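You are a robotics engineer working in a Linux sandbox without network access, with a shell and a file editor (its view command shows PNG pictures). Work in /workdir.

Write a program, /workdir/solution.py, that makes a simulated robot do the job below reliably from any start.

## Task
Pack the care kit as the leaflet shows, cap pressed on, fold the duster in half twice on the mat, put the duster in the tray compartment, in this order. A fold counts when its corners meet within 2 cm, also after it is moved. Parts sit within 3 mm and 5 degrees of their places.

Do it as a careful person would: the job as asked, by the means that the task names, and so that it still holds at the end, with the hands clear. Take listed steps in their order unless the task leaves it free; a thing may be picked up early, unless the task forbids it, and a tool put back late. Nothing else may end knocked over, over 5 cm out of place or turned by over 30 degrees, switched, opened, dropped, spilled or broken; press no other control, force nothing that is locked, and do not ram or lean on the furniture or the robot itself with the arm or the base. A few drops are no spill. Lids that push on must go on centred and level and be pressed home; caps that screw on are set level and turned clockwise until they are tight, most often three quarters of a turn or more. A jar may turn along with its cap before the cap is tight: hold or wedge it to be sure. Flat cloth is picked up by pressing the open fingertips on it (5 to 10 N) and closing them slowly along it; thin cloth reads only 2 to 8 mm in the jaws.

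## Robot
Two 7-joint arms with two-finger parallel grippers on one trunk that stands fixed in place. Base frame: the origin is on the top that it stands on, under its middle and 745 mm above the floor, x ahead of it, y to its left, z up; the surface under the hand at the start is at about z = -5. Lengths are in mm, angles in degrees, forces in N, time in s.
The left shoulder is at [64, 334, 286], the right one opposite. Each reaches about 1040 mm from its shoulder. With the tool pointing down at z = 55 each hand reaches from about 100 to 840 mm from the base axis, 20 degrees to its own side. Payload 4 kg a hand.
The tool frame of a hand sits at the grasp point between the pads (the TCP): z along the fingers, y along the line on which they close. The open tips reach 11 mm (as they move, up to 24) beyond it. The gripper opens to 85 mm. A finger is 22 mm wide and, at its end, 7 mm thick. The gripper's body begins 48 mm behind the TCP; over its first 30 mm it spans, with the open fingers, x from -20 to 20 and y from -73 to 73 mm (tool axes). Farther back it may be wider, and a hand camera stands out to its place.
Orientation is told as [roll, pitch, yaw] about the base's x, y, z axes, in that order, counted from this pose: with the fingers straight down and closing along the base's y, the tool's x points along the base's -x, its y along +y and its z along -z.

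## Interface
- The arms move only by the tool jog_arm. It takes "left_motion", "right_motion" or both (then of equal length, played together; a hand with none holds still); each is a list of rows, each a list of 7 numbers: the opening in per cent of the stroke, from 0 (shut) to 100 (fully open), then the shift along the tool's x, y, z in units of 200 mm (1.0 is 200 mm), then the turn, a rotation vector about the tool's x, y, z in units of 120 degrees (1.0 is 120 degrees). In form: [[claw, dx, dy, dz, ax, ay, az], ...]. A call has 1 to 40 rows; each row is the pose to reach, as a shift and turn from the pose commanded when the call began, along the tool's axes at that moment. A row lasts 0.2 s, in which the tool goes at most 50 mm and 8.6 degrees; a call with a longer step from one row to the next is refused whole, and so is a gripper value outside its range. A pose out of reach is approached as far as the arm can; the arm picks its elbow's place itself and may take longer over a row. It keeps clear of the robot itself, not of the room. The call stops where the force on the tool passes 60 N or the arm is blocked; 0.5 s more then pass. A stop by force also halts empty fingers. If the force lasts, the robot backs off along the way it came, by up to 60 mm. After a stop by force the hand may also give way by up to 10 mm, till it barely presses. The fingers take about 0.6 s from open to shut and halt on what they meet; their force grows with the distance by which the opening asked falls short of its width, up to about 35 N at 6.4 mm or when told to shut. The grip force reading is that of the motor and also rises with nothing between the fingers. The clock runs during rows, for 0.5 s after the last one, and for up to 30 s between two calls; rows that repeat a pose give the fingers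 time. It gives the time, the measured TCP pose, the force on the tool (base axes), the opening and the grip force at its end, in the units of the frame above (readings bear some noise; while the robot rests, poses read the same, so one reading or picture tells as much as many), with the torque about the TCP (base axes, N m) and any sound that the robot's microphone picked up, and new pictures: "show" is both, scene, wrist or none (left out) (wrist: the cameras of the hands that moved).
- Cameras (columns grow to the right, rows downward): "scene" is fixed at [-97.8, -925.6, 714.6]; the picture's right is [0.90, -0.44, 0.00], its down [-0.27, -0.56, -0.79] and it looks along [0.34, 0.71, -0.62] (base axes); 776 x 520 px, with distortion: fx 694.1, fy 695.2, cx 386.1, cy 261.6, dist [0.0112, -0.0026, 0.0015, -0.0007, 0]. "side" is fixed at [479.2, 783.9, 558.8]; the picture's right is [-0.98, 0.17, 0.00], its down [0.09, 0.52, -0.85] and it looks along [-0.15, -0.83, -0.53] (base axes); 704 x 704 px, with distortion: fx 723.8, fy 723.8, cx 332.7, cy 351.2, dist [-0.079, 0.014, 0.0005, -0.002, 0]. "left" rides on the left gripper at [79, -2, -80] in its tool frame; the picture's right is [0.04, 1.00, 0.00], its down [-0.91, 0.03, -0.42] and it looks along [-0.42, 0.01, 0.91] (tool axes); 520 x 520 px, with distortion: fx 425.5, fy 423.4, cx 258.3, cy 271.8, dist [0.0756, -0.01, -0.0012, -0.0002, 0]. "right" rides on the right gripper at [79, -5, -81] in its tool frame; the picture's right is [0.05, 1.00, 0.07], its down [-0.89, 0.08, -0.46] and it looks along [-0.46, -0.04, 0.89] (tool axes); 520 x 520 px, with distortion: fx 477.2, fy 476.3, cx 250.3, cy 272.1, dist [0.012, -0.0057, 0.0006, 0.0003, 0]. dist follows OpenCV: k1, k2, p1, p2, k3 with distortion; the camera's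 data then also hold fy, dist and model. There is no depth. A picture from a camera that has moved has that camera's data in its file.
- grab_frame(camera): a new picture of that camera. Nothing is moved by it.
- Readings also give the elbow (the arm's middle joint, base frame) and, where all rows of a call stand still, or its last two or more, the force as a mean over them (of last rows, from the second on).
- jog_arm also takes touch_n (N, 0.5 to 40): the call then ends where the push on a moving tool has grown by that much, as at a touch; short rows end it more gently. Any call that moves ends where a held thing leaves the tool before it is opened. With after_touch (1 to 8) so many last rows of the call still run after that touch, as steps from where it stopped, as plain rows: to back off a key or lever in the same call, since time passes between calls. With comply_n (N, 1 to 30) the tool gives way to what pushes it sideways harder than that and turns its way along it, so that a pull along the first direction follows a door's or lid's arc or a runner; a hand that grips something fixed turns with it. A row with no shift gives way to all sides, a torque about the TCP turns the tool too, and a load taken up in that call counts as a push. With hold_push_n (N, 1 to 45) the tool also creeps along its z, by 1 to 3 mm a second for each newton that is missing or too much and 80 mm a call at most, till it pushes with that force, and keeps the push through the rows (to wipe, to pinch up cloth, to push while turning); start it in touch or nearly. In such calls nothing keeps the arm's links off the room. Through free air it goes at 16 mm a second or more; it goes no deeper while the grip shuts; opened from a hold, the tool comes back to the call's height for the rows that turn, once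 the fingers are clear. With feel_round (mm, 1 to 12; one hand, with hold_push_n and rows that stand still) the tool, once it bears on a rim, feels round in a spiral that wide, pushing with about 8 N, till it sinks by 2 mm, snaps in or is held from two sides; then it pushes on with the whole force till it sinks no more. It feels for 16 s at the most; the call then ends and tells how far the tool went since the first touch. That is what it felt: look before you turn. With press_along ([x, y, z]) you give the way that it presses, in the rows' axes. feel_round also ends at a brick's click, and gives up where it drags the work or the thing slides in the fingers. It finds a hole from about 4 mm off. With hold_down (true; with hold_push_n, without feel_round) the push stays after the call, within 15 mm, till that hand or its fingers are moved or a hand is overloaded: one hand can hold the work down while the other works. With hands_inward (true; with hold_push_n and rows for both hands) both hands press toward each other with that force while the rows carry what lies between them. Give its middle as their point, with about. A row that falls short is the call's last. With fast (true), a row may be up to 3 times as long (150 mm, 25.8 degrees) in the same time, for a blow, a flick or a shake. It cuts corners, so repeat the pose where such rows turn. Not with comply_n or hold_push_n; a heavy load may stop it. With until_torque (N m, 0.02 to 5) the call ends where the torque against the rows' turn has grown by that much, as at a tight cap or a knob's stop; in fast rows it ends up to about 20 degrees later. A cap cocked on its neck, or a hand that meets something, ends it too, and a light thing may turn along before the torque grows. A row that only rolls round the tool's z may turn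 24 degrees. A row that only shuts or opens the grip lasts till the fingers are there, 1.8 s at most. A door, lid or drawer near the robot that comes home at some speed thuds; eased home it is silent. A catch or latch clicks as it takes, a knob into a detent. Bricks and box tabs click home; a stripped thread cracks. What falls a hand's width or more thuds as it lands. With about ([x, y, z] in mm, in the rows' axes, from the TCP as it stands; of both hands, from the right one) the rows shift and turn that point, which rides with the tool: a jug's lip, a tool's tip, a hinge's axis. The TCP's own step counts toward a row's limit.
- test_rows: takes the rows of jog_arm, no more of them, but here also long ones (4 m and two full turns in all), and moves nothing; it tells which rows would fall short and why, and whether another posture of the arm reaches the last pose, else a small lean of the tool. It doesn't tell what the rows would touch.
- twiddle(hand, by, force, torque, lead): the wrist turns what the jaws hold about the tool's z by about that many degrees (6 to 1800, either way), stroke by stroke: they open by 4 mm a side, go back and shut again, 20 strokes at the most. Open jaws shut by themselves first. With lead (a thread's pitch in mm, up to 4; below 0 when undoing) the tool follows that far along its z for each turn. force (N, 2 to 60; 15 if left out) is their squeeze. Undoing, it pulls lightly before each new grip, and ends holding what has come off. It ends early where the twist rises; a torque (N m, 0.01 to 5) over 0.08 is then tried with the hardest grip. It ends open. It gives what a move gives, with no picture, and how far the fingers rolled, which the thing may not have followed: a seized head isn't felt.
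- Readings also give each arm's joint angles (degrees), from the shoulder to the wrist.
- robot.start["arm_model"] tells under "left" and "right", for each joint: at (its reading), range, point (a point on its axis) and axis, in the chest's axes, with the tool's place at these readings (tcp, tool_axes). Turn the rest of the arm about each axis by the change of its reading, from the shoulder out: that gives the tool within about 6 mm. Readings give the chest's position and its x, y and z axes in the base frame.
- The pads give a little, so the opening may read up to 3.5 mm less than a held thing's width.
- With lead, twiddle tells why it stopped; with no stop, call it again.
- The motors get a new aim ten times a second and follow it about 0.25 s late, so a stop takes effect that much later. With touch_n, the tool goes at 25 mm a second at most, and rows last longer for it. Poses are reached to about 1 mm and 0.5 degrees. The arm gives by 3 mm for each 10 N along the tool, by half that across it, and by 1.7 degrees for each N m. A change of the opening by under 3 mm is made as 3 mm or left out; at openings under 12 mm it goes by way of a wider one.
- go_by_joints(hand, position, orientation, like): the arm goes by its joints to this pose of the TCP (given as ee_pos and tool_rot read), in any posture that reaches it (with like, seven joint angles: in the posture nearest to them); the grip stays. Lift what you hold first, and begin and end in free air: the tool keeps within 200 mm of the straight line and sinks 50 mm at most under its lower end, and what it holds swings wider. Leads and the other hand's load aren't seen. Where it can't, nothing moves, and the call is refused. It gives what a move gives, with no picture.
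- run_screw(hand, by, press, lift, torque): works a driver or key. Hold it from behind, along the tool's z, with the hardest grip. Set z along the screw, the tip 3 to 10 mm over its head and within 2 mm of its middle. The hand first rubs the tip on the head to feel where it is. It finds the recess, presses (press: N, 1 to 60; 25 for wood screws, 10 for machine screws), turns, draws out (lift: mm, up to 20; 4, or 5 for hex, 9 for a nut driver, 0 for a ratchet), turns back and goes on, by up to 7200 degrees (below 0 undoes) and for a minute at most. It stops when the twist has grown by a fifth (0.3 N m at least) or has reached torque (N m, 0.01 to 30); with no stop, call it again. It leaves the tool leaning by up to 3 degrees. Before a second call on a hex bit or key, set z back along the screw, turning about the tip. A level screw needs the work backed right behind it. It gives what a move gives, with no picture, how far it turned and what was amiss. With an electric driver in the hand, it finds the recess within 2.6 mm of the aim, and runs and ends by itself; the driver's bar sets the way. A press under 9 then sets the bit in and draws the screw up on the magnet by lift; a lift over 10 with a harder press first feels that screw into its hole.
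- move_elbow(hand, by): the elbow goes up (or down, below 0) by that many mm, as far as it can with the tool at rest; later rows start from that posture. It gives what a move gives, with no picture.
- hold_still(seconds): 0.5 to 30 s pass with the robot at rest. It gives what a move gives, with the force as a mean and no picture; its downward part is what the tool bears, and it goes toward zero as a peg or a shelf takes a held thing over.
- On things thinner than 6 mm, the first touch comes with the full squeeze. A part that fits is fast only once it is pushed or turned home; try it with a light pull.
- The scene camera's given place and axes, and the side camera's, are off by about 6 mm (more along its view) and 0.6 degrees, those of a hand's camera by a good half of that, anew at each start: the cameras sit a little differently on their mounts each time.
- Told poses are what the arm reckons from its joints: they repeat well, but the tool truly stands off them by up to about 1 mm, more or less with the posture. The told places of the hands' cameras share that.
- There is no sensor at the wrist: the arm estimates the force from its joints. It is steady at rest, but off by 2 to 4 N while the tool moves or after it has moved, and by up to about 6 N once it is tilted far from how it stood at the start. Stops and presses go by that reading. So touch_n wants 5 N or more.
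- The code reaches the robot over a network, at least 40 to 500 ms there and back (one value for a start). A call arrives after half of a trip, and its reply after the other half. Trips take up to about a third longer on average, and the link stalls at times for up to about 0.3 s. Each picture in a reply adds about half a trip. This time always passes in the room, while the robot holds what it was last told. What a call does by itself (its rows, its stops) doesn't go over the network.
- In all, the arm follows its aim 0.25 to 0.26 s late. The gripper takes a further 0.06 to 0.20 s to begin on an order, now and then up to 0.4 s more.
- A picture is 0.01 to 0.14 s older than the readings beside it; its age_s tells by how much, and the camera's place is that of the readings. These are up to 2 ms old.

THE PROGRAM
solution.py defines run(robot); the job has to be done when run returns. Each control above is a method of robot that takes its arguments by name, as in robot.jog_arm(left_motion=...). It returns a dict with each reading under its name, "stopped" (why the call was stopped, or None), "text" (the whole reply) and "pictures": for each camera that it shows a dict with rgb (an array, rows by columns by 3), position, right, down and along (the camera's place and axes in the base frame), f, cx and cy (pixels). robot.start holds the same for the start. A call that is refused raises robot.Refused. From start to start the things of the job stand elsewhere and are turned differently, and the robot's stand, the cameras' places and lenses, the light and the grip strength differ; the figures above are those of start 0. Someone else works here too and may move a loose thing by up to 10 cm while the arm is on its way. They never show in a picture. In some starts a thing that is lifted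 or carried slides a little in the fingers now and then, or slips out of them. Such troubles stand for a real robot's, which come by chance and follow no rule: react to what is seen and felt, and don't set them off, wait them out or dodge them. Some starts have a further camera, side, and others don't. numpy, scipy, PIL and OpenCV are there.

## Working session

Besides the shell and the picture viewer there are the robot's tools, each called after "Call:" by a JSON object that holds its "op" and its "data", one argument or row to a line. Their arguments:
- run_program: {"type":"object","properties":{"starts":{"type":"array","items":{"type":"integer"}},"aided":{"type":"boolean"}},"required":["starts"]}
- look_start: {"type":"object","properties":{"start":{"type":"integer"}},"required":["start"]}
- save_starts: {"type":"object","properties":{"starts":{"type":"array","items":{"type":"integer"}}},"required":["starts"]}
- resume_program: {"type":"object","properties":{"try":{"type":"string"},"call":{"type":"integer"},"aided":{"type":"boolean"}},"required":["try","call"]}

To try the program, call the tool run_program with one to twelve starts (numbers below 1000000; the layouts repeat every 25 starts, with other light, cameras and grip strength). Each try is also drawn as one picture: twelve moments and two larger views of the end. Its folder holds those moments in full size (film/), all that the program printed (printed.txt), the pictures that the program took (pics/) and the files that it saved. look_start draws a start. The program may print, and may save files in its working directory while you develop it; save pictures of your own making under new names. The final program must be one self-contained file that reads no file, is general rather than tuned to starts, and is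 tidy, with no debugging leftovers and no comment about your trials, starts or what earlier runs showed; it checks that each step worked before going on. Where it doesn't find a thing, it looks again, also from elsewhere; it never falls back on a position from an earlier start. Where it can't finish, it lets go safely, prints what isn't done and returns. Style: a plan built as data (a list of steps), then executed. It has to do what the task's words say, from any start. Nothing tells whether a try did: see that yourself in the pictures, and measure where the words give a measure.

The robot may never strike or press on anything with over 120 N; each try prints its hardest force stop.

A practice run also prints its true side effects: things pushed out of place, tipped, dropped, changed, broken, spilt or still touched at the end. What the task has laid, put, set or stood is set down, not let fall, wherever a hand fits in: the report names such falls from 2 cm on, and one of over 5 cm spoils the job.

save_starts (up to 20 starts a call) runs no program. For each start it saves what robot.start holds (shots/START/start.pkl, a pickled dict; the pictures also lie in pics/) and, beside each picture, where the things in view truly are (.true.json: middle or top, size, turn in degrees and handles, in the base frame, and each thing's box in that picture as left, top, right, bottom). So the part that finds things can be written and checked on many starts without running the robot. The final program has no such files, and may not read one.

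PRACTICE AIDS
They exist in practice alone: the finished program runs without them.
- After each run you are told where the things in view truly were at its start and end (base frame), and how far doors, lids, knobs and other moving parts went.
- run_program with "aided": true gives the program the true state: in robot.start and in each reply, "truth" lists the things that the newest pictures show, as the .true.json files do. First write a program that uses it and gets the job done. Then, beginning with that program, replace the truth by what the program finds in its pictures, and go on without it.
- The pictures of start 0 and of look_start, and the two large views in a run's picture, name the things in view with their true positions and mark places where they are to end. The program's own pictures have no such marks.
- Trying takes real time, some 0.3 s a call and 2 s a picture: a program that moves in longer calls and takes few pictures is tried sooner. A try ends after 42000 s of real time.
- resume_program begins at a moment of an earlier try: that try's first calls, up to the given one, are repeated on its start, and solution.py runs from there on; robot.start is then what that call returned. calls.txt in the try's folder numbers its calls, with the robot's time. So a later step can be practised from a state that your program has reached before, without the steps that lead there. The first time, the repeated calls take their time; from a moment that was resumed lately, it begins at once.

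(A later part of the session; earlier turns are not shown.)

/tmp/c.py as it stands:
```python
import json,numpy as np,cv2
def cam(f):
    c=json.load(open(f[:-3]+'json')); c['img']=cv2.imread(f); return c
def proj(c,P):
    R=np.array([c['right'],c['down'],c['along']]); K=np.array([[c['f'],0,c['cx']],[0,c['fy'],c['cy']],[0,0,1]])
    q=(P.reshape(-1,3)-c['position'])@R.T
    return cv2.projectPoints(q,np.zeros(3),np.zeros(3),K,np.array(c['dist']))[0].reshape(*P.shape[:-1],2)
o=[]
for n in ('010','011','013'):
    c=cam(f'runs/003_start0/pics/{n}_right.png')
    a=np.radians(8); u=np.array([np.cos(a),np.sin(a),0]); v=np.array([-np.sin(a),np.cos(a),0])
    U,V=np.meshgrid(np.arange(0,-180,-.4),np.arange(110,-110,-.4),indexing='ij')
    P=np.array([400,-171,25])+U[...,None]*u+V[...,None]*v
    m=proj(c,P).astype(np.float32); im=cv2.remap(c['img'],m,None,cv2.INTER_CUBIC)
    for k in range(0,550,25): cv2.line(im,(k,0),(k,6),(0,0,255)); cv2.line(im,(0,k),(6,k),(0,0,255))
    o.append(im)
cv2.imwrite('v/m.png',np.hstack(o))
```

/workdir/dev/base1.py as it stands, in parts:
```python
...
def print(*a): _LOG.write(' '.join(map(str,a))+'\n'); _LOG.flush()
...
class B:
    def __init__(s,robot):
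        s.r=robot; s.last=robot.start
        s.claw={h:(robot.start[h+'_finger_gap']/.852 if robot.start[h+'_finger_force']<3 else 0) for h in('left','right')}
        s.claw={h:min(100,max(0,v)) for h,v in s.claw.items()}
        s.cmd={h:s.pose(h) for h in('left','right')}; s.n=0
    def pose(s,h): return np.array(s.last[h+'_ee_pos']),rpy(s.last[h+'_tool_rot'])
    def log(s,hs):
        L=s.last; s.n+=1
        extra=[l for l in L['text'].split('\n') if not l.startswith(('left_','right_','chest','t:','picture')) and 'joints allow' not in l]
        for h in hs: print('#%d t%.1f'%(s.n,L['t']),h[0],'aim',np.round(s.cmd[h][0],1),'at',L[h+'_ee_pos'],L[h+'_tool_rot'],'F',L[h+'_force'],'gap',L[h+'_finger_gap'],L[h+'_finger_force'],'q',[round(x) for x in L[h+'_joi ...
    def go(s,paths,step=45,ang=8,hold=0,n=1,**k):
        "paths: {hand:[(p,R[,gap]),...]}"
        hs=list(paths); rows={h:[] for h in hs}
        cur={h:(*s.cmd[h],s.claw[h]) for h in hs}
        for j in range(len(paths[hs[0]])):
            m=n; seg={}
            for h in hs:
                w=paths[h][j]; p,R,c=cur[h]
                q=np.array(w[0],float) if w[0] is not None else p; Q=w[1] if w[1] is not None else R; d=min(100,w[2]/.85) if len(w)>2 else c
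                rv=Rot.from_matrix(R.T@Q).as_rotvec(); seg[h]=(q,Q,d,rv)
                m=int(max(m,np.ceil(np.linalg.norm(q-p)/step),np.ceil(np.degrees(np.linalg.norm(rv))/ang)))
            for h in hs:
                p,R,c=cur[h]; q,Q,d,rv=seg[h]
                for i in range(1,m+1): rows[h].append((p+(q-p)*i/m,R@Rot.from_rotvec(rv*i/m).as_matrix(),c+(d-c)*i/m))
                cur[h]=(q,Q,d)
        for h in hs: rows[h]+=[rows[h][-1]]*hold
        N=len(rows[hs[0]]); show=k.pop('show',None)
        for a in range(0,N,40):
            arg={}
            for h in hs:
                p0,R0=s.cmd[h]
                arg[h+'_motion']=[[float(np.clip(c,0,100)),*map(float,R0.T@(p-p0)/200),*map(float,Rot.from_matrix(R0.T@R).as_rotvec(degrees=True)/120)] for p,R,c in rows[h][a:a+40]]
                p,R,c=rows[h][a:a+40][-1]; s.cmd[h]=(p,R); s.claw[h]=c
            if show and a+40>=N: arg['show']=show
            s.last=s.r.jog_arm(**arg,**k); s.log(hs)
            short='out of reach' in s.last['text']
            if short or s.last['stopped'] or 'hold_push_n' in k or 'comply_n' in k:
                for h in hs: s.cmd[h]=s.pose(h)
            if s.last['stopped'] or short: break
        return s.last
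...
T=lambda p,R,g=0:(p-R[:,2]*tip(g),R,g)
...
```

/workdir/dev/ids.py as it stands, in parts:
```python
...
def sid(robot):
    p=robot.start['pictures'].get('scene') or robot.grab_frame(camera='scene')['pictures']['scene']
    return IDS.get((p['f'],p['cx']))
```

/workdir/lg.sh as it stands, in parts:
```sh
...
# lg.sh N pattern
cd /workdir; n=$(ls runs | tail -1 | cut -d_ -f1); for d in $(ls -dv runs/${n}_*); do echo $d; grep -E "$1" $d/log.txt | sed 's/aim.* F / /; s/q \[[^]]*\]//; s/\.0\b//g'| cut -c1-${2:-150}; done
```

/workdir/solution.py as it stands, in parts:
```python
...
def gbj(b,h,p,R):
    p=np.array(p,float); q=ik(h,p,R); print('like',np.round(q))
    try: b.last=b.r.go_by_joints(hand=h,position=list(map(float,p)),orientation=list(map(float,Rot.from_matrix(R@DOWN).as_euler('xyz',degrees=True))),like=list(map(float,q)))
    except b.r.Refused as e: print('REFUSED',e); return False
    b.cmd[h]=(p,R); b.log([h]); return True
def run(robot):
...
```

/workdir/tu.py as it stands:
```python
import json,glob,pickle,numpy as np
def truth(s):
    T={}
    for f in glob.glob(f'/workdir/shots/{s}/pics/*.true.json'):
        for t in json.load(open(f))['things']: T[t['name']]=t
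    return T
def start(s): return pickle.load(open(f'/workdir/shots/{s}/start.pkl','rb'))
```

```bash
cd /workdir && n=$(ls runs | tail -1 | cut -d_ -f1); for s in 0 25 50 75; do echo == $s; cut -c1-330 runs/${n}_start$s/log.txt | sed 's/aim \[[^]]*\] //; s/gap [0-9.]* [0-9.]* //' | ( [ $s = 25 ] && grep -iE 'touch|REF|stop' || cat ); done
```

```text
== 0
like [ -3.  12.   0. 114.  40.  54. 169.]
#1 t2.8 l at [430.6, 507.8, 252.9] [31.9, -0.1, -9.9] F [0.4, -2.1, -1.8] q [-2, 12, 1, 114, 39, 54, 170] 
#2 t4.0 l at [430.5, 507.4, 252.8] [31.9, -0.1, -9.9] F [0.4, -2.1, -1.9] q [-2, 12, 1, 114, 39, 54, 169] 
POSE 3 [430.5, 507.4, 252.8] [31.9, -0.1, -9.9] 85.2
like [  -3.   12.    0.  114.   40.   54. -101.]
#4 t18.4 l at [430.8, 507.8, 253.5] [0.0, 31.9, -100.2] F [1.0, -0.9, -0.9] q [-1, 12, 3, 114, 39, 54, -100] 
#5 t19.5 l at [430.9, 507.8, 253.5] [0.0, 31.9, -100.2] F [1.0, -1.0, -1.0] q [-1, 12, 3, 114, 39, 54, -100] 
POSE 6 [430.9, 507.8, 253.5] [0.0, 31.9, -100.2] 85.2
like [ -3.  12.   0. 114.  40.  54. -11.]
#7 t24.9 l at [430.3, 507.4, 253.3] [-32.1, 0.0, 169.9] F [-1.1, -3.3, -0.7] q [-3, 12, -1, 114, 40, 54, -11] 
#8 t26.0 l at [430.6, 507.2, 253.6] [-32.1, 0.0, 170.0] F [-0.7, -2.9, -0.9] q [-3, 12, -1, 113, 40, 54, -11] 
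POSE 9 [430.6, 507.2, 253.6] [-32.1, 0.0, 170.0] 85.2
like [ -3.  12.   0. 114.  40.  54.  79.]
#10 t31.5 l at [430.8, 507.8, 252.9] [0.2, -32.2, 80.2] F [0.3, -1.7, -2.0] q [-4, 12, -1, 113, 40, 55, 79] 
#11 t32.7 l at [431.0, 507.8, 252.9] [0.2, -32.2, 80.2] F [0.5, -1.9, -1.8] q [-4, 12, -1, 113, 40, 55, 78] 
POSE 12 [431.0, 507.8, 252.9] [0.2, -32.2, 80.2] 85.2
like [ -3.  12.   0. 114.  40.  54.  79.]
#13 t33.5 l at [431.0, 507.8, 253.0] [0.2, -32.2, 80.2] F [0.1, -1.8, -1.7] q [-4, 12, -1, 113, 40, 55, 78] 
#14 t35.1 l at [430.9, 507.8, 252.9] [0.2, -32.2, 80.2] F [0.4, -1.8, -1.6] q [-4, 12, -1, 113, 40, 55, 78] 
POSE 15 [430.9, 507.8, 252.9] [0.2, -32.2, 80.2] 45.2
like [ -3.  12.   0. 114.  40.  54.  79.]
#16 t36.0 l at [431.0, 507.8, 252.9] [0.2, -32.2, 80.2] F [0.3, -2.0, -1.8] q [-4, 12, -1, 113, 40, 55, 78] 
#17 t37.5 l at [430.9, 507.8, 252.9] [0.2, -32.2, 80.2] F [0.3, -1.9, -1.6] q [-4, 12, -1, 113, 40, 55, 78] 
POSE 18 [430.9, 507.8, 252.9] [0.2, -32.2, 80.2] 14.4
like [ -3.  12.   0. 114.  40.  54. -11.]
#19 t42.9 l at [430.5, 507.7, 253.8] [-31.9, 0.2, 169.9] F [-0.6, -1.5, -0.7] q [-1, 12, 3, 114, 39, 54, -10] 
#20 t44.1 l at [430.7, 507.3, 253.4] [-31.9, 0.2, 169.8] F [-0.9, -1.7, -0.8] q [-1, 12, 2, 114, 39, 53, -10] 
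POSE 21 [430.7, 507.3, 253.4] [-31.9, 0.2, 169.8] 14.4
== 25
#4 t14.2 l at [480.1, 449.8, 18.8] [0.1, 0.0, -160.2] F [1.1, 1.9, -0.8] q [-16, 42, 1, 108, -1, 30, -3] ['stopped in row 17 (left hand): the force on the tool changed by as much as was asked; the ']
#8 t24.9 l at [600.6, 449.7, 20.8] [0.0, 30.1, -160.1] F [1.1, 1.0, 0.1] q [4, 46, 20, 116, 36, -13, -51] ['stopped in row 16 (left hand): the force on the tool changed by as much as was asked; the ']
#12 t37.1 l at [660.3, 449.5, 19.5] [0.1, 45.3, -160.1] F [1.8, 0.2, 0.2] q [-10, 52, -4, 116, -20, -35, 10] ['stopped in row 17 (left hand): the force on the tool changed by as much as was asked; the ']
#16 t46.8 l at [700.5, 449.8, 17.6] [0.1, 55.1, -160.1] F [2.6, -1.8, 1.2] q [-5, 58, 0, 113, -17, -47, 3] ['stopped in row 18 (left hand): the force on the tool changed by as much as was asked; the ']
#20 t52.7 l at [733.7, 450.6, 56.6] [0.2, 65.2, -159.3] F [-0.5, -2.1, 3.0] q [-4, 60, -1, 112, -19, -57, 4] ['stopped in row 3 (left hand): the force on the tool changed by as much as was asked; the c']
#22 t55.0 l at [735.0, 447.8, 109.7] [-2.4, 69.1, -160.1] F [-2.3, -2.8, 2.0] q [-2, 55, 0, 113, -24, -58, 6] ['stops so far: 1, the hardest at 81 N', 'stopped (left hand): the force on the tool passed its limit at 81 N (the readings are from']
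#23 t56.6 l at [728.3, 448.1, 48.3] [-2.2, 68.9, -160.5] F [-1.6, -0.6, 0.9] q [-2, 64, 0, 112, -21, -65, 3] ['stops so far: 1, the hardest at 81 N']
#24 t60.0 l at [725.6, 447.2, 14.6] [-2.2, 68.8, -160.5] F [1.5, 0.2, 1.3] q [-2, 68, 0, 110, -20, -68, 1] ['stops so far: 1, the hardest at 81 N', 'stopped in row 14 (left hand): the force on the tool changed by as much as was asked; the ']
#25 t61.4 l at [735.4, 436.3, 36.2] [-0.1, 60.6, -159.5] F [-4.1, -2.5, 5.5] q [-2, 60, 0, 109, -22, -50, 5] ['stops so far: 2, the hardest at 81 N', 'stopped in row 3 (left hand): the arm was blocked (hand on something outside); the command']
#26 t69.9 l at [599.8, 449.5, 120.0] [-0.1, -30.3, 15.1] F [2.6, 0.6, -0.6] q [-12, 31, 0, 114, 20, 5, 157] ['stops so far: 2, the hardest at 81 N']
#27 t71.0 l at [600.8, 449.7, 60.5] [-0.1, -30.1, 15.1] F [2.3, 2.3, -0.5] q [-8, 39, 6, 116, 21, -5, 155] ['stops so far: 2, the hardest at 81 N']
#28 t75.0 l at [599.8, 449.5, 21.2] [-0.1, -30.0, 15.1] F [1.7, -0.2, 1.0] q [-5, 45, 9, 117, 20, -12, 154] ['stops so far: 2, the hardest at 81 N', 'stopped in row 16 (left hand): the force on the tool changed by as much as was asked; the ']
#29 t77.0 l at [600.0, 449.9, 118.8] [-0.1, -30.0, 15.1] F [0.6, 0.7, -1.5] q [-13, 31, -1, 114, 25, 5, 152] ['stops so far: 2, the hardest at 81 N']
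#30 t94.3 l at [639.8, 450.2, 120.4] [0.1, -40.1, 15.0] F [1.3, -2.0, 0.2] q [-12, 35, -3, 116, -23, -12, -160] ['stops so far: 2, the hardest at 81 N']
#31 t95.3 l at [639.9, 449.8, 61.0] [0.2, -40.2, 15.0] F [1.6, 0.6, 1.1] q [-19, 44, -13, 117, -26, -23, -154] ['stops so far: 2, the hardest at 81 N']
#32 t99.2 l at [640.2, 449.9, 20.4] [0.1, -40.1, 15.0] F [0.6, -0.1, 1.8] q [-21, 50, -15, 117, -24, -29, -154] ['stops so far: 2, the hardest at 81 N', 'stopped in row 16 (left hand): the force on the tool changed by as much as was asked; the ']
#33 t100.4 l at [640.5, 450.1, 119.8] [-0.4, -39.9, 15.3] F [0.9, -0.4, -1.2] q [-16, 35, -8, 116, -34, -13, -148] ['stops so far: 2, the hardest at 81 N']
#34 t102.1 l at [679.9, 449.9, 120.3] [-0.2, -50.0, 15.2] F [1.7, -1.6, -0.2] q [-16, 41, -10, 116, -20, -28, -162] ['stops so far: 2, the hardest at 81 N']
#35 t103.1 l at [680.2, 449.2, 60.3] [-0.2, -50.0, 15.2] F [0.0, -0.4, 0.4] q [-23, 51, -20, 116, -22, -40, -154] ['stops so far: 2, the hardest at 81 N']
#36 t107.2 l at [680.1, 450.0, 18.7] [-0.1, -50.2, 15.2] F [0.9, 0.4, 1.4] q [-23, 58, -21, 115, -19, -45, -155] ['stops so far: 2, the hardest at 81 N', 'stopped in row 17 (left hand): the force on the tool changed by as much as was asked; the ']
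#37 t108.6 l at [680.9, 449.9, 120.6] [-0.1, -49.9, 15.2] F [-0.2, 0.5, -0.6] q [-23, 42, -20, 116, -28, -31, -149] ['stops so far: 2, the hardest at 81 N']
#38 t110.3 l at [720.3, 449.9, 119.5] [-0.1, -60.2, 15.0] F [1.9, -1.9, 0.0] q [-14, 48, -9, 115, -14, -44, -168] ['stops so far: 2, the hardest at 81 N']
#39 t111.3 l at [720.3, 449.8, 60.0] [0.0, -60.1, 15.0] F [1.3, -2.1, 1.6] q [-21, 58, -19, 113, -15, -53, -159] ['stops so far: 2, the hardest at 81 N']
#40 t114.8 l at [720.0, 449.9, 27.8] [-0.2, -59.7, 15.1] F [1.4, 0.8, 2.6] q [-25, 64, -25, 112, -15, -57, -153] ['stops so far: 2, the hardest at 81 N', 'stopped in row 14 (left hand): the force on the tool changed by as much as was asked; the ']
#41 t116.1 l at [719.4, 449.7, 119.3] [0.5, -60.2, 14.5] F [1.9, -1.8, -0.4] q [-26, 51, -28, 115, -22, -48, -149] ['stops so far: 2, the hardest at 81 N']
== 50
#1 t1.0 r at [518.6, -518.8, 240.4] [0.0, -0.1, 0.0] F [0.0, 0.0, 0.0] q [1, 31, 39, 82, -20, 73, -141] 
like [ -84.   28.    0.   91.    5.   95. -172.]
#2 t5.4 r at [59.4, -629.8, 249.8] [-0.1, 34.9, -74.9] F [-1.2, -0.5, -2.0] q [-82, 28, 4, 91, 4, 95, -170] 
like [ -83.   39.    0.  124.    6.   52. -177.]
#3 t8.4 r at [60.4, -510.0, 59.7] [0.4, 35.0, -74.5] F [-1.7, -1.9, -3.0] q [-78, 39, 7, 125, 1, 52, -171] 
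#4 t9.1 r at [59.9, -509.5, 30.0] [0.1, 35.1, -74.8] F [-1.2, 0.1, -1.4] q [-74, 44, 12, 125, -3, 47, -166] 
TEST 15 35 right hand would fall short: row 10, 11, 12 (row 10: the arm would meet the robot's body; short by 4.0 mm and 0.0 degrees; no clear posture reaches the last pose from here)
#5 t13.8 r at [60.0, -413.3, 30.0] [0.0, 34.9, -74.8] F [-2.3, -2.1, -2.8] q [-66, 43, 20, 143, -15, 32, -155] ['right hand out of reach, approached as far as the arm can: row 20 (row 20: the arm would m']
#7 t16.0 r at [59.8, -630.2, 249.6] [-0.3, 35.0, -75.3] F [-1.4, 1.5, -3.5] q [-66, 30, 28, 92, -2, 95, -160] 
like [ -84.   35.    0.   85.    6.  104. -172.]
#8 t18.0 r at [60.4, -630.0, 249.9] [-0.2, 44.9, -75.2] F [-2.2, 0.2, -3.3] q [-83, 35, 1, 85, 6, 104, -172] 
like [ -82.   46.    0.  117.    5.   62. -178.]
#9 t20.8 r at [60.0, -509.7, 60.4] [0.3, 45.0, -74.5] F [-1.9, -1.2, -2.5] q [-78, 46, 6, 117, 2, 62, -172] 
#10 t21.6 r at [59.8, -510.1, 30.3] [0.3, 45.1, -74.5] F [-1.7, -1.7, -1.8] q [-74, 51, 12, 117, -2, 58, -168] 
TEST 15 45 right hand would fall short: row 11, 12 (row 11: the arm would meet the robot's body; short by 4.0 mm and 0.0 degrees; no clear posture reaches the last pose from here)
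#11 t26.6 r at [60.1, -403.3, 29.8] [0.3, 45.0, -74.5] F [-1.7, -1.1, -4.0] q [-62, 51, 23, 137, -17, 42, -153] ['right hand out of reach, approached as far as the arm can: row 22 (row 22: the arm would m']
#13 t28.9 r at [59.2, -630.0, 250.7] [-0.1, 44.9, -75.1] F [-2.0, 0.2, -2.8] q [-65, 38, 32, 86, -2, 104, -156] 
like [ -83.   42.    0.   80.    7.  112. -173.]
#14 t30.8 r at [59.6, -630.1, 250.2] [-0.3, 54.8, -75.3] F [-2.0, 0.2, -3.7] q [-80, 42, 5, 80, 6, 112, -170] 
like [ -81.   53.    0.  110.    5.   72. -178.]
#15 t33.6 r at [60.1, -509.6, 59.5] [0.2, 55.0, -74.9] F [-3.0, -0.1, -4.0] q [-76, 53, 8, 110, 1, 72, -172] 
#16 t34.4 r at [60.1, -510.4, 29.7] [0.2, 55.2, -74.8] F [-1.8, 0.1, -3.9] q [-72, 58, 14, 109, -3, 69, -167] 
TEST 15 55 right hand would fall short: row 11, 12 (row 11: the arm would meet the robot's body; short by 6.0 mm and 0.0 degrees; no clear posture reaches the last pose from here)
#17 t39.4 r at [59.9, -406.5, 30.0] [0.2, 55.0, -74.8] F [-3.0, -0.6, -4.9] q [-62, 58, 22, 128, -14, 53, -157] ['right hand out of reach, approached as far as the arm can: row 22 (row 22: the arm would m']
#19 t41.6 r at [60.0, -629.9, 250.7] [-0.4, 54.7, -75.3] F [-2.7, -0.8, -4.4] q [-67, 44, 29, 81, -1, 111, -156] 
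like [ -73.   32.    0.   91.   16.   99. -160.]
#20 t43.7 r at [59.8, -630.2, 250.3] [0.1, 45.2, -50.1] F [-0.3, 0.4, -4.0] q [-73, 32, 1, 91, 16, 99, -160] 
like [ -68.   45.    0.  121.   15.   59. -175.]
#21 t46.5 r at [59.9, -510.0, 59.6] [0.2, 45.2, -49.6] F [-1.6, -0.9, -3.6] q [-66, 45, 4, 121, 13, 58, -172] 
#22 t47.2 r at [59.9, -509.7, 29.6] [0.2, 45.2, -49.6] F [-1.8, 0.6, -3.6] q [-61, 50, 10, 120, 9, 53, -168] 
TEST 40 45 right hand would fall short: row 10, 11, 12 (row 10: the arm would meet the robot's body; short by 5.0 mm and 0.0 degrees; no clear posture reaches the last pose from here)
#23 t51.9 r at [60.1, -414.7, 29.9] [0.2, 45.1, -49.6] F [-2.2, -0.1, -3.4] q [-44, 51, 22, 137, -9, 40, -155] ['right hand out of reach, approached as far as the arm can: row 20 (row 20: the arm would m']
#25 t54.1 r at [59.2, -629.8, 251.3] [-0.2, 44.8, -50.4] F [-1.9, -1.1, -3.5] q [-52, 35, 35, 92, 7, 96, -144] 
== 75
#1 t1.2 r at [470.2, -522.4, 324.0] [-0.1, -0.1, 0.0] F [0.0, 0.0, -0.1] q [1, 22, 39, 80, -14, 83, -142] 
like [-90.  25.   0.  93.  -0.  92.  -0.]
#2 t9.1 r at [60.1, -630.4, 250.2] [0.2, -29.9, 90.0] F [0.8, 0.1, 2.4] q [-90, 25, 0, 93, 0, 92, 0] 
like [-90.  35.   0. 128.  -0.  47.  -0.]
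#3 t12.2 r at [60.0, -510.3, 60.2] [-0.4, -30.0, 90.2] F [-0.3, -1.2, 1.6] q [-89, 35, 2, 128, -1, 47, 2] 
#4 t13.0 r at [60.1, -510.0, 29.6] [-0.4, -30.2, 90.2] F [0.9, 0.8, 1.3] q [-89, 40, 2, 128, -2, 42, 2] 
TEST 180 -30 right hand would fall short: row 10, 11, 12 (row 10: joint 4 at its end (1 is at the shoulder); short by 8.0 mm and 0.0 degrees; no clear posture reaches the last pose from here)
#5 t18.0 r at [60.2, -413.8, 30.6] [0.0, -30.0, 90.1] F [-0.2, 0.1, 0.8] q [-112, 44, -30, 145, 34, 31, -41] ['right hand out of reach, approached as far as the arm can: row 20 (row 20: joint 4 at its ']
#7 t20.4 r at [59.7, -630.1, 250.1] [0.0, -29.9, 90.0] F [0.1, 0.2, 0.5] q [-119, 32, -44, 92, 13, 94, -19] 
like [-90.  29.   0.  90.  -0.  97.  -0.]
#8 t23.2 r at [59.5, -630.3, 250.0] [0.0, -35.9, 90.0] F [-1.5, 1.1, 1.0] q [-89, 29, 1, 90, 0, 97, 1] 
like [-90.  40.   0. 123.  -0.  53.  -0.]
#9 t26.2 r at [60.1, -509.2, 59.6] [0.0, -36.0, 90.0] F [-0.3, -0.8, 1.8] q [-88, 40, 2, 123, -1, 53, 2] 
#10 t27.0 r at [60.1, -510.0, 29.8] [0.0, -36.0, 90.0] F [0.6, -0.7, 2.5] q [-88, 44, 3, 123, -2, 48, 2] 
TEST 180 -36 right hand would fall short: row 12 (row 12: the arm would meet the robot's body; short by 6.0 mm and 0.0 degrees; no clear posture reaches the last pose from here)
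#11 t32.1 r at [60.4, -399.4, 29.6] [0.0, -36.0, 90.0] F [0.4, -0.8, 1.3] q [-89, 43, 2, 144, -2, 29, 2] 
#13 t34.5 r at [60.2, -629.8, 249.6] [0.1, -35.7, 90.0] F [0.7, 0.0, 1.5] q [-88, 29, 4, 90, -1, 97, 2] 
like [-102.   29.    0.   92.  -11.   96.  -16.]
#14 t36.1 r at [59.9, -630.3, 250.6] [-0.1, -38.0, 59.9] F [0.6, 0.2, 2.5] q [-102, 29, -1, 92, -11, 96, -16] 
like [-105.   40.    0.  124.  -11.   53.   -5.]
#15 t39.0 r at [60.2, -509.7, 60.0] [-0.3, -38.2, 60.1] F [1.2, -2.1, 2.5] q [-105, 40, 2, 124, -12, 54, -3] 
#16 t39.8 r at [60.4, -509.9, 30.5] [-0.2, -38.4, 60.1] F [-0.9, -0.8, 2.8] q [-105, 45, 1, 124, -13, 49, -2] 
TEST 150 -38 right hand would fall short: row 11, 12 (row 11: the arm would meet the robot's body; short by 6.0 mm and 0.0 degrees; no clear posture reaches the last pose from here)
#17 t44.9 r at [60.1, -406.4, 29.9] [-0.3, -38.1, 60.1] F [0.5, -2.0, 3.4] q [-111, 44, 2, 142, -11, 32, 4] ['right hand out of reach, approached as far as the arm can: row 22 (row 22: the arm would m']
#19 t47.2 r at [61.3, -629.9, 250.1] [0.4, -37.9, 59.7] F [0.5, -0.7, 3.1] q [-100, 29, 2, 92, -12, 96, -15] 
```

```bash
cd /workdir && ls runs/028_start0/pics/*side.png; cat > /tmp/d.py <<'E'
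import json,numpy as np,cv2,glob,re
from scipy.spatial.transform import Rotation as Rot
exec(open('/tmp/c.py').read().split('o=[]')[0])
L=[l for l in open('runs/028_start0/log.txt') if l.startswith('POSE')]
F=sorted(glob.glob('runs/028_start0/pics/*side.png'))[1:]
o=[]
for i in (0,1,3,4,5,6):
    l,f=L[i],F[i]; v=list(map(float,re.findall(r'-?[\d.]+',l))); p=np.array(v[1:4]); R=Rot.from_euler('xyz',v[4:7],degrees=True).as_matrix()@np.diag([-1,1,-1]); c=cam(f)
    ax=0 if i in(0,2,6) else 1
    Zz,A=np.meshgrid(np.arange(-260,40,.6),np.arange(-120,120,.6),indexing='ij')
    P=p+Zz[...,None]*R[:,2]+A[...,None]*R[:,ax]
    im=cv2.remap(c['img'],proj(c,P).astype(np.float32),None,cv2.INTER_CUBIC); im=(255*(im/255.)**.6).astype(np.uint8)
    g=im.copy()
    for k in range(-120,121,20): cv2.line(g,(int((k+120)/.6),0),(int((k+120)/.6),999),(0,0,255)); cv2.putText(im,str(k),(int((k+120)/.6),10),0,.33,(255,0,0))
    for k in range(-260,41,20): cv2.line(g,(0,int((k+260)/.6)),(999,int((k+260)/.6)),(0,0,255)); cv2.putText(im,str(k),(0,int((k+260)/.6)),0,.33,(255,0,0))
    o.append(cv2.addWeighted(im,.75,g,.25,0))
cv2.imwrite('v/m.png',np.vstack([np.hstack(o[:3]),np.hstack(o[3:])]))
E
python3 /tmp/d.py
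```

```text
runs/028_start0/pics/000_side.png
runs/028_start0/pics/003_side.png
runs/028_start0/pics/007_side.png
runs/028_start0/pics/011_side.png
runs/028_start0/pics/015_side.png
runs/028_start0/pics/018_side.png
runs/028_start0/pics/022_side.png
runs/028_start0/pics/026_side.png
```

View /workdir/v/m.png

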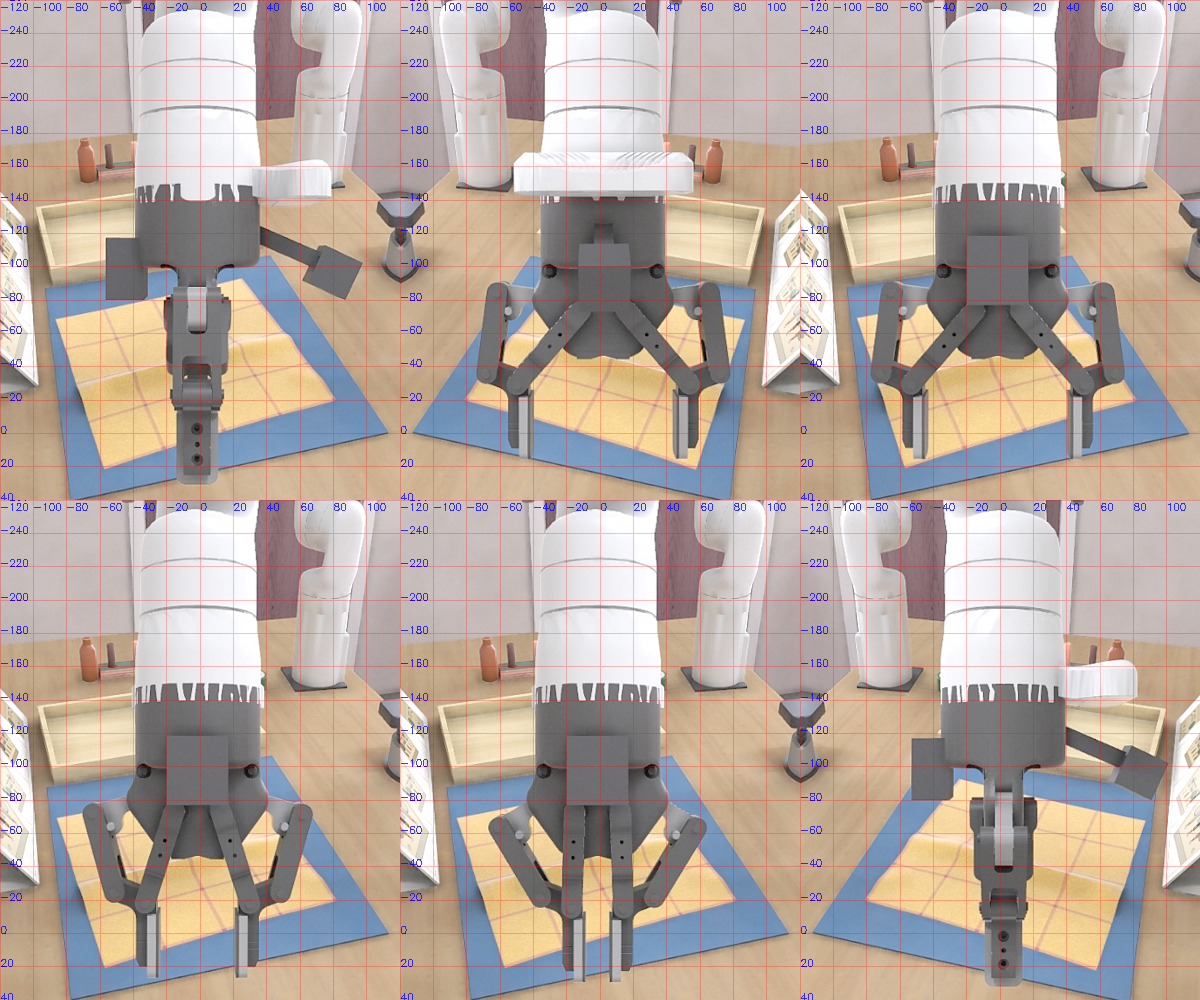

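```bash
mkdir -p /workdir/src && cd /workdir/src && cat > a_base.py <<'E'
"""Pack the care kit, fold the duster twice on the mat and lay it in the tray's compartment.

Lengths are in mm, angles in degrees and forces in N. The frames of the tray and of the mat have
x pointing away from the robot, y to its left and z up.
"""
from dataclasses import dataclass
from functools import lru_cache
from itertools import product

import cv2
import numpy as np
from scipy.optimize import least_squares
from scipy.spatial.transform import Rotation

X, Y, Z = np.eye(3)
FINGERS_DOWN = np.diag([-1.0, 1.0, -1.0])


class Trouble(Exception):
    """A step did not work out."""


# ---------------------------------------------------------------------------------------------
# Geometry
# ---------------------------------------------------------------------------------------------

def norm(vector):
    return np.linalg.norm(vector, axis=-1)


def unit(vector):
    return vector / np.maximum(norm(vector), 1e-9)[..., None]


def level(vector):
    return vector * [1, 1, 0]


def bearing(vector):
    return np.degrees(np.arctan2(vector[1], vector[0]))


def wrap(angle, period=360):
    return (angle + period / 2) % period - period / 2


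def sin(angle):
    return np.sin(np.radians(angle))


def cos(angle):
    return np.cos(np.radians(angle))


def spin(rotation_vector):
    return cv2.Rodrigues(np.radians(np.asarray(rotation_vector, float)))[0]


def spin_of(axes):
    return Rotation.from_matrix(axes).as_rotvec(degrees=True)


def hand_axes(yaw, pitch=0.0):
    """Tool axes with the fingers down, tipped about their closing line (camera up if above 0)."""
    return spin(yaw * Z) @ spin(pitch * Y) @ FINGERS_DOWN


@dataclass(frozen=True)
class Pose:
    """A frame: its origin and, as columns, its axes."""
    at: np.ndarray
    axes: np.ndarray

    def __matmul__(self, other):
        return Pose(self.out(other.at), self.axes @ other.axes)

    def __add__(self, shift):
        return Pose(self.at + shift, self.axes)

    def out(self, points):
        return np.asarray(points, float) @ self.axes.T + self.at

    def into(self, points):
        return (points - self.at) @ self.axes

    def inverse(self):
        return Pose(-self.at @ self.axes, self.axes.T)

    def turned(self, rotation_vector):
        return Pose(self.at, spin(rotation_vector) @ self.axes)

    def toward(self, other, share):
        return Pose(self.at + share * (other.at - self.at),
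                    self.axes @ spin(share * spin_of(self.axes.T @ other.axes)))

    @property
    def yaw(self):
        return bearing(self.axes[:, 0])


def upright(at, yaw=0.0):
    return Pose(np.asarray(at, float), spin(yaw * Z))


@dataclass(frozen=True)
class Block:
    """A box that the hands keep clear of; its edges along z are rounded."""
    pose: Pose
    low: tuple
    high: tuple
    rounding: float = 0.0

    def distance(self, points):
        local = self.pose.into(points)
        beyond = np.maximum(self.low - local, local - self.high)
        across = beyond[..., :2] + self.rounding
        side = norm(np.maximum(across, 0)) + np.minimum(across.max(-1), 0) - self.rounding
        end = beyond[..., 2]
        return np.hypot(np.maximum(side, 0), np.maximum(end, 0)) + np.minimum(np.maximum(side, end), 0)


def pillar(at, radius, bottom, top):
    return Block(upright(level(at)), (-radius, -radius, bottom), (radius, radius, top), radius)


def box_skin(low, high, spacing):
    """Points on the faces of a box."""
    ticks = [np.linspace(a, b, int(np.ceil((b - a) / spacing)) + 1) for a, b in zip(low, high)]
    grid = np.stack(np.meshgrid(*ticks), -1).reshape(-1, 3)
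    return grid[(np.isclose(grid, low) | np.isclose(grid, high)).any(1)]


def ring(radius, height, count):
    angles = (np.arange(count) + 0.5) * 360 / count
    return np.c_[radius * cos(angles), radius * sin(angles), np.full(count, height)]


E
cat > b_arm.py <<'E'
# ---------------------------------------------------------------------------------------------
# The arms
# ---------------------------------------------------------------------------------------------

STROKE = 85.0
PAD_HALF_WIDTH = 11.0


def tip_reach(gap):
    """How far the fingertips stand beyond the TCP; they swing on a linkage."""
    return np.sqrt(57.1 ** 2 - (gap / 2 - 5) ** 2) - 32.6


def finger_boxes(gap):
    """Pad, back and knuckle of both fingers, each as its low and high corner in the tool frame."""
    inner, tip = gap / 2, tip_reach(gap)
    boxes = [((-11, inner, tip - 40), (11, inner + 7.5, tip)),
             ((-11, inner + 7, tip - 40), (11, inner + 14, tip - 6)),
             ((-16, inner, tip - 70), (16, inner + 31, tip - 39))]
    return boxes + [((a[0], -b[1], a[2]), (b[0], -a[1], b[2])) for a, b in boxes]


@lru_cache(None)
def hand_skin(gap):
    """Points on the fingers, linkage, palm, counterweight, cameras and wrist, in the tool frame."""
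    linkage = 64 + gap / 8
    boxes = [((-10, -linkage, -90), (10, linkage, -50)), ((-20, -42, -100), (20, 42, -48)),
             ((-55, -16, -119), (-30, 16, -82)), ((63, -13, -115), (97, 13, -83)),
             ((35, -46, -165), (80, 46, -142))]
    return np.vstack([box_skin(*box, 8) for box in finger_boxes(gap)]
                     + [box_skin(*box, 16) for box in boxes]
                     + [ring(39 if z > -260 else 55, z, 14) for z in range(-100, -350, -20)])


class Arm:
    """One arm: its readings, and its kinematics with the elbow straight above the reach."""

    def __init__(self, body, name):
        self.body, self.name = body, name
        model = body.reply["arm_model"][name]
        points = np.array(model["point"]) + body.reply["chest position"]
        self.shoulder = level(points[0]) + points[1, 2] * Z
        self.upper, self.fore = norm(points[3] - points[1]), norm(points[5] - points[3])
        self.hand = norm(np.subtract(model["tcp"], model["point"][5]))
        self.sense = np.sign(model["axis"][0][2])
        self.limits = np.array(model["range"])
        self.aim = self.pose
        self.aim_gap = min(self.gap, STROKE)
        self.load = np.empty((0, 3))

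    def reading(self, key):
        return np.array(self.body.reply[f"{self.name}_{key}"], float)

    @property
    def pose(self):
        turn = Rotation.from_euler("xyz", self.reading("tool_rot"), degrees=True)
        return Pose(self.reading("ee_pos"), turn.as_matrix() @ FINGERS_DOWN)

    @property
    def gap(self):
        return float(self.reading("finger_gap"))

    def joints_for(self, pose):
        wrist = pose.at - self.hand * pose.axes[:, 2] - self.shoulder
        stretch = (wrist @ wrist - self.upper ** 2 - self.fore ** 2) / (2 * self.upper * self.fore)
        elbow = np.degrees(np.arccos(np.clip(stretch, -1, 1)))
        lift = bearing([wrist[2], norm(wrist[:2])]) - bearing(
            [self.upper + self.fore * cos(elbow), self.fore * sin(elbow)])
        rest = (spin(bearing(wrist) * Z) @ spin((lift + elbow) * Y)).T @ pose.axes * [-1, -1, 1]
        twist = wrap(bearing(rest[:, 2]), 180)
        rest = spin(-twist * Z) @ rest
        bend, roll = bearing([rest[2, 2], rest[0, 2]]), bearing([rest[1, 1], rest[1, 0]])
        return np.array([self.sense * bearing(wrist), lift, 0, elbow,
                         self.sense * twist, bend, self.sense * roll])

    def pose_for(self, joints):
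        at, axes = self.shoulder, np.eye(3)
        for index, length in enumerate((self.upper, self.fore, self.hand)):
            axes = axes @ spin(self.sense * joints[2 * index] * Z) @ spin(joints[2 * index + 1] * Y)
            at = at + length * axes[:, 2]
        return Pose(at, axes @ spin(self.sense * joints[6] * Z) * [-1, -1, 1])

    def slack(self, pose):
        """Degrees left to the nearest joint limit; a nearly straight elbow counts as one."""
        joints = self.joints_for(pose)
        return min((joints - self.limits[:, 0]).min(), (self.limits[:, 1] - joints).min(),
                   (joints[3] - 14) / 2)

    def move(self, *waypoints, **options):
        return self.body.move({self: waypoints}, **options)

    def set_gap(self, gap, rows=2):
        self.move((self.aim, gap), rows=rows, dwell=1)

    def settle(self, pose):
        """Go to a pose nearby and take out what the joints' friction leaves over."""
        for _ in range(4):
            self.aim = self.pose
            self.move(pose, step=20, dwell=1)
            if norm(self.pose.at - pose.at) < 0.3:
                break

    def swing(self, pose):
        """Go to a pose by the joints, in the planned posture."""
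        angles = Rotation.from_matrix(pose.axes @ FINGERS_DOWN).as_euler("xyz", degrees=True)
        reply = self.body.call("go_by_joints", hand=self.name, position=pose.at.tolist(),
                               orientation=angles.tolist(), like=self.joints_for(pose).tolist())
        self.aim = self.pose if reply["stopped"] else pose
        if reply["stopped"]:
            raise Trouble(f"the {self.name} arm was stopped: {reply['stopped']}")

    def clearance(self, poses, blocks, gap=None, load=None):
        """The least distance from the hand and its load, at these poses, to the blocks."""
        skin = np.vstack([hand_skin(round(self.aim_gap if gap is None else gap)),
                          self.load if load is None else load])
        points = np.vstack([pose.out(skin) for pose in poses])
        coarse = points[::12]
        near = [block for block in blocks if block.distance(coarse).min() < 90]
        return min([block.distance(points).min() for block in near], default=50.0)

    def raised(self, pose, height, radius):
        """The pose moved up to a height and out from the arm's column, where it is short of them."""
        outward = level(pose.at - self.shoulder)
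        return pose + max(0, height - pose.at[2]) * Z + max(0, radius - norm(outward)) * unit(outward)

    def route(self, goal, blocks):
        """The lowest chain of joint moves to the goal that stays clear of the blocks."""
        start, here = self.pose, self.reading("joint angles")
        wanted = min(20, self.clearance([start, goal], blocks) - 2)
        floor = min(start.at[2], goal.at[2])
        routes = [[goal]]
        for rise, radius in product((0, 40, 80, 130, 200, 280), (0, 200, 320)):
            first, last = (self.raised(pose, floor + rise, radius) for pose in (start, goal))
            vias = [via for via, end in ((first, start), (last, goal)) if norm(via.at - end.at) > 5]
            if vias and all(self.slack(via) > 0 for via in vias):
                routes.append(vias + [goal])
        best, widest = None, min(3, wanted)
        for route in routes:
            stops = [here] + [self.joints_for(pose) for pose in route]
            path = [self.pose_for(joints) for a, b in zip(stops, stops[1:])
                    for joints in np.linspace(a, b, int(np.abs((b - a) * [3, 3, 2, 3, 1, 2, 0.7]).max() / 6) + 3)]
            room = self.clearance(path, blocks)
            if room >= wanted:
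                return route
            if room > widest:
                best, widest = route, room
        if best is None:
            raise Trouble(f"the {self.name} arm has no clear way")
        return best

    def travel(self, goal, blocks):
        for pose in self.route(goal, blocks):
            self.swing(pose)

    def look(self):
        return self.body.look(self)


class Body:
    """The robot: both arms, their cameras and the latest readings."""

    def __init__(self, robot):
        self.robot, self.reply = robot, robot.start
        self.left, self.right = Arm(self, "left"), Arm(self, "right")

    def call(self, control, **arguments):
        try:
            self.reply = getattr(self.robot, control)(**arguments)
        except self.robot.Refused as refusal:
            raise Trouble(f"{control} was refused: {refusal}") from None
        return self.reply

    def move(self, paths, step=40.0, rows=1, dwell=0, **options):
        """Lead hands together along straight lines through waypoints: poses or (pose, gap) pairs.

        Each leg takes at least so many rows, of at most one step each. Tells whether all were run.
        """
        tracks = {arm: [(arm.aim, arm.aim_gap)] for arm in paths}
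        for ends in zip(*paths.values()):
            legs = [(track, *track[-1], *(end if isinstance(end, tuple) else (end, track[-1][1])))
                    for track, end in zip(tracks.values(), ends)]
            count = int(np.ceil(max(max(rows, norm(b.at - a.at) / step, norm(spin_of(a.axes.T @ b.axes)) / 8)
                                    for _, a, _, b, _ in legs)))
            for track, a, gap_a, b, gap_b in legs:
                track += [(a.toward(b, share), gap_a + share * (gap_b - gap_a))
                          for share in np.arange(1, count + 1) / count]
        tracks = {arm: track[1:] + track[-1:] * dwell for arm, track in tracks.items()}
        for first in range(0, max(map(len, tracks.values())), 40):
            motions = {}
            for arm, track in tracks.items():
                batch, back = track[first:first + 40], arm.aim.inverse()
                motions[f"{arm.name}_motion"] = [
                    np.r_[np.clip(100 * gap / STROKE, 0, 100), (back @ pose).at / 200,
                          spin_of((back @ pose).axes) / 120].tolist() for pose, gap in batch]
                arm.aim, arm.aim_gap = batch[-1]
            reply = self.call("jog_arm", **motions, **options)
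            cut_short = bool(reply["stopped"]) or "out of reach" in reply["text"]
            if cut_short or "hold_push_n" in options:
                for arm in paths:
                    arm.aim = arm.pose
            if cut_short:
                return False
        return True

    def look(self, arm):
        return self.robot.grab_frame(camera=arm.name)["pictures"][arm.name]

    def blocks(self, table):
        """The robot's own columns, foot plates, shoulders and middle post."""
        blocks = [pillar(np.zeros(3), 47, table, 400), Block(upright(np.zeros(3)), (-80, -25, 60), (80, 25, 135))]
        for arm in (self.left, self.right):
            blocks += [pillar(arm.shoulder, 48, table, 330), pillar(arm.shoulder, 75, 190, 335),
                       Block(upright(level(arm.shoulder)), (-56, -56, table), (56, 56, 1))]
        return blocks


E
cat > ../dev/hooks.py <<'E'

# ---- dev hooks
import pickle, time
_LOG=open('log.txt','w')
def log(*a): _LOG.write(' '.join(str(np.round(x,1).tolist()) if isinstance(x,(np.ndarray,float)) else str(x) for x in a)+'\n'); _LOG.flush()
TRUTH={}
_call=Body.call
def _logged(self,control,**k):
    try: r=_call(self,control,**k)
    except Trouble as e: log('REFUSED',e); raise
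    Body.n=getattr(Body,'n',0)+1
    extra=[l[:200] for l in r['text'].split('\n') if not l.startswith(('left_','right_','chest','t:','picture')) and 'joints allow' not in l]
    for h in ('left','right'):
        if h+'_motion' in k or k.get('hand')==h:
            log('#%d t%.1f'%(Body.n,r['t']),control[:3],h[0],{a:b for a,b in k.items() if a in('touch_n','hold_push_n','feel_round','comply_n')} or '',r[h+'_ee_pos'],r[h+'_tool_rot'],'F',r[h+'_force'],'gap',r[h+'_finger_gap'],r[h+'_finger_force'],'q',[round(x) for x in r[h+'_joint angles']],extra or '')
    return r
Body.call=_logged
class Spy:
    def __init__(s,r):
        s._r=r
        for t in r.start.get('truth',[]): TRUTH[t['name']]=t
    def __getattr__(s,k): return getattr(s._r,k)
    def grab_frame(s,camera):
        r=s._r.grab_frame(camera=camera); Body.n=getattr(Body,'n',0)+1
        for t in r.get('truth',[]):
            o=TRUTH.get(t['name']); TRUTH[t['name']]=t
        Spy.last=r
        log('#%d PIC'%Body.n,camera,getattr(Spy,'tag',''))
        return r
E
cd /workdir && cat > /tmp/e.py <<'E'
import sys; sys.path.insert(0,'/workdir')
from tu import *
exec(open('src/a_base.py').read()+open('src/b_arm.py').read())
class R: start=start(0)
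b=Body(R)
for a in (b.left,b.right):
    print(a.shoulder,a.upper,a.fore,a.hand,a.sense,a.joints_for(a.pose).round(),a.reading('joint angles'),a.pose_for(a.reading('joint angles')).at-a.pose.at,spin_of(a.pose_for(a.joints_for(a.pose)).axes.T@a.pose.axes))
print(len(hand_skin(30)))
E
python3 /tmp/e.py; python3 - <<'E'
import json
for f in ('/workdir/runs/028_start0/calls.txt',): print(open(f).read()[:600])
E
```

```text
[ 60.  330.2 286. ] 420.7818080668412 314.41773168827484 309.50003231017604 -1.0 [  44.   19.    0.   89.   -0.   72. -136.] [ 4.340e+01  1.870e+01 -1.000e-01  8.880e+01  0.000e+00  7.250e+01
  1.366e+02] [1.59103727 1.99733949 0.52178755] [-2.90649542e-15  2.77038250e-15 -1.47498373e-14]
[  60.  -329.8  286. ] 420.88032740911046 314.52729611275396 309.5007269781446 1.0 [-18.   7.   0.  95.  -0.  78. 162.] [  32.2    9.2   60.1   96.3   -8.1   79.  -150.8] [-301.59630456  458.74946041    2.18070864] [ 9.07640886e-15 -1.47790364e-14 -2.69525822e-14]
926
1 2.8 s go_by_joints
2 4.0 s jog_arm
3 4.1 s grab_frame
4 18.4 s go_by_joints
5 19.5 s jog_arm
6 19.6 s grab_frame
7 24.9 s go_by_joints
8 26.0 s jog_arm
9 26.2 s grab_frame
10 31.5 s go_by_joints
11 32.7 s jog_arm
12 32.8 s grab_frame
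13 33.5 s go_by_joints
14 35.1 s jog_arm
15 35.2 s grab_frame
16 36.0 s go_by_joints
17 37.5 s jog_arm
18 37.6 s grab_frame
19 42.9 s go_by_joints
20 44.1 s jog_arm
21 44.1 s grab_frame
```

```bash
cd /workdir && python3 - <<'E'
import re
s=open('src/b_arm.py').read()
s=s.replace("self.sense * twist, bend, self.sense * roll])","-self.sense * twist, bend, -self.sense * roll])")
s=s.replace("""        at, axes = self.shoulder, np.eye(3)
        for index, length in enumerate((self.upper, self.fore, self.hand)):
            axes = axes @ spin(self.sense * joints[2 * index] * Z) @ spin(joints[2 * index + 1] * Y)
            at = at + length * axes[:, 2]
        return Pose(at, axes @ spin(self.sense * joints[6] * Z) * [-1, -1, 1])""","""        twists = joints[::2] * self.sense * [1, -1, -1, -1]
        at, axes = self.shoulder, np.eye(3)
        for twist, bend, length in zip(twists, joints[1::2], (self.upper, self.fore, self.hand)):
            axes = axes @ spin(twist * Z) @ spin(bend * Y)
            at = at + length * axes[:, 2]
        return Pose(at, axes @ spin(twists[3] * Z) * [-1, -1, 1])""")
open('src/b_arm.py','w').write(s)
E
python3 /tmp/e.py; cat > /tmp/f.py <<'E'
exec(open('/tmp/c.py').read().split('o=[]')[0])
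c=cam('runs/003_start0/pics/020_right.png'); print(c['position'],c['along'])
cv2.imwrite('v/m.png',cv2.resize(c['img'],None,fx=1.8,fy=1.8,interpolation=cv2.INTER_CUBIC))
E
python3 /tmp/f.py
```

```text
[ 60.  330.2 286. ] 420.7818080668412 314.41773168827484 309.50003231017604 -1.0 [ 44.  19.   0.  89.   0.  72. 136.] [ 4.340e+01  1.870e+01 -1.000e-01  8.880e+01  0.000e+00  7.250e+01
  1.366e+02] [0.59911611 0.94841227 0.52178755] [-2.90649542e-15  2.77038250e-15 -1.47498373e-14]
[  60.  -329.8  286. ] 420.88032740911046 314.52729611275396 309.5007269781446 1.0 [ -18.    7.    0.   95.    0.   78. -162.] [  32.2    9.2   60.1   96.3   -8.1   79.  -150.8] [-11.76516025  -1.49458621   2.18070864] [ 9.07640886e-15 -1.47790364e-14 -2.69525822e-14]
926
[345.0, -622.5, 235.9] [0.1183, 0.6936, -0.7106]
```

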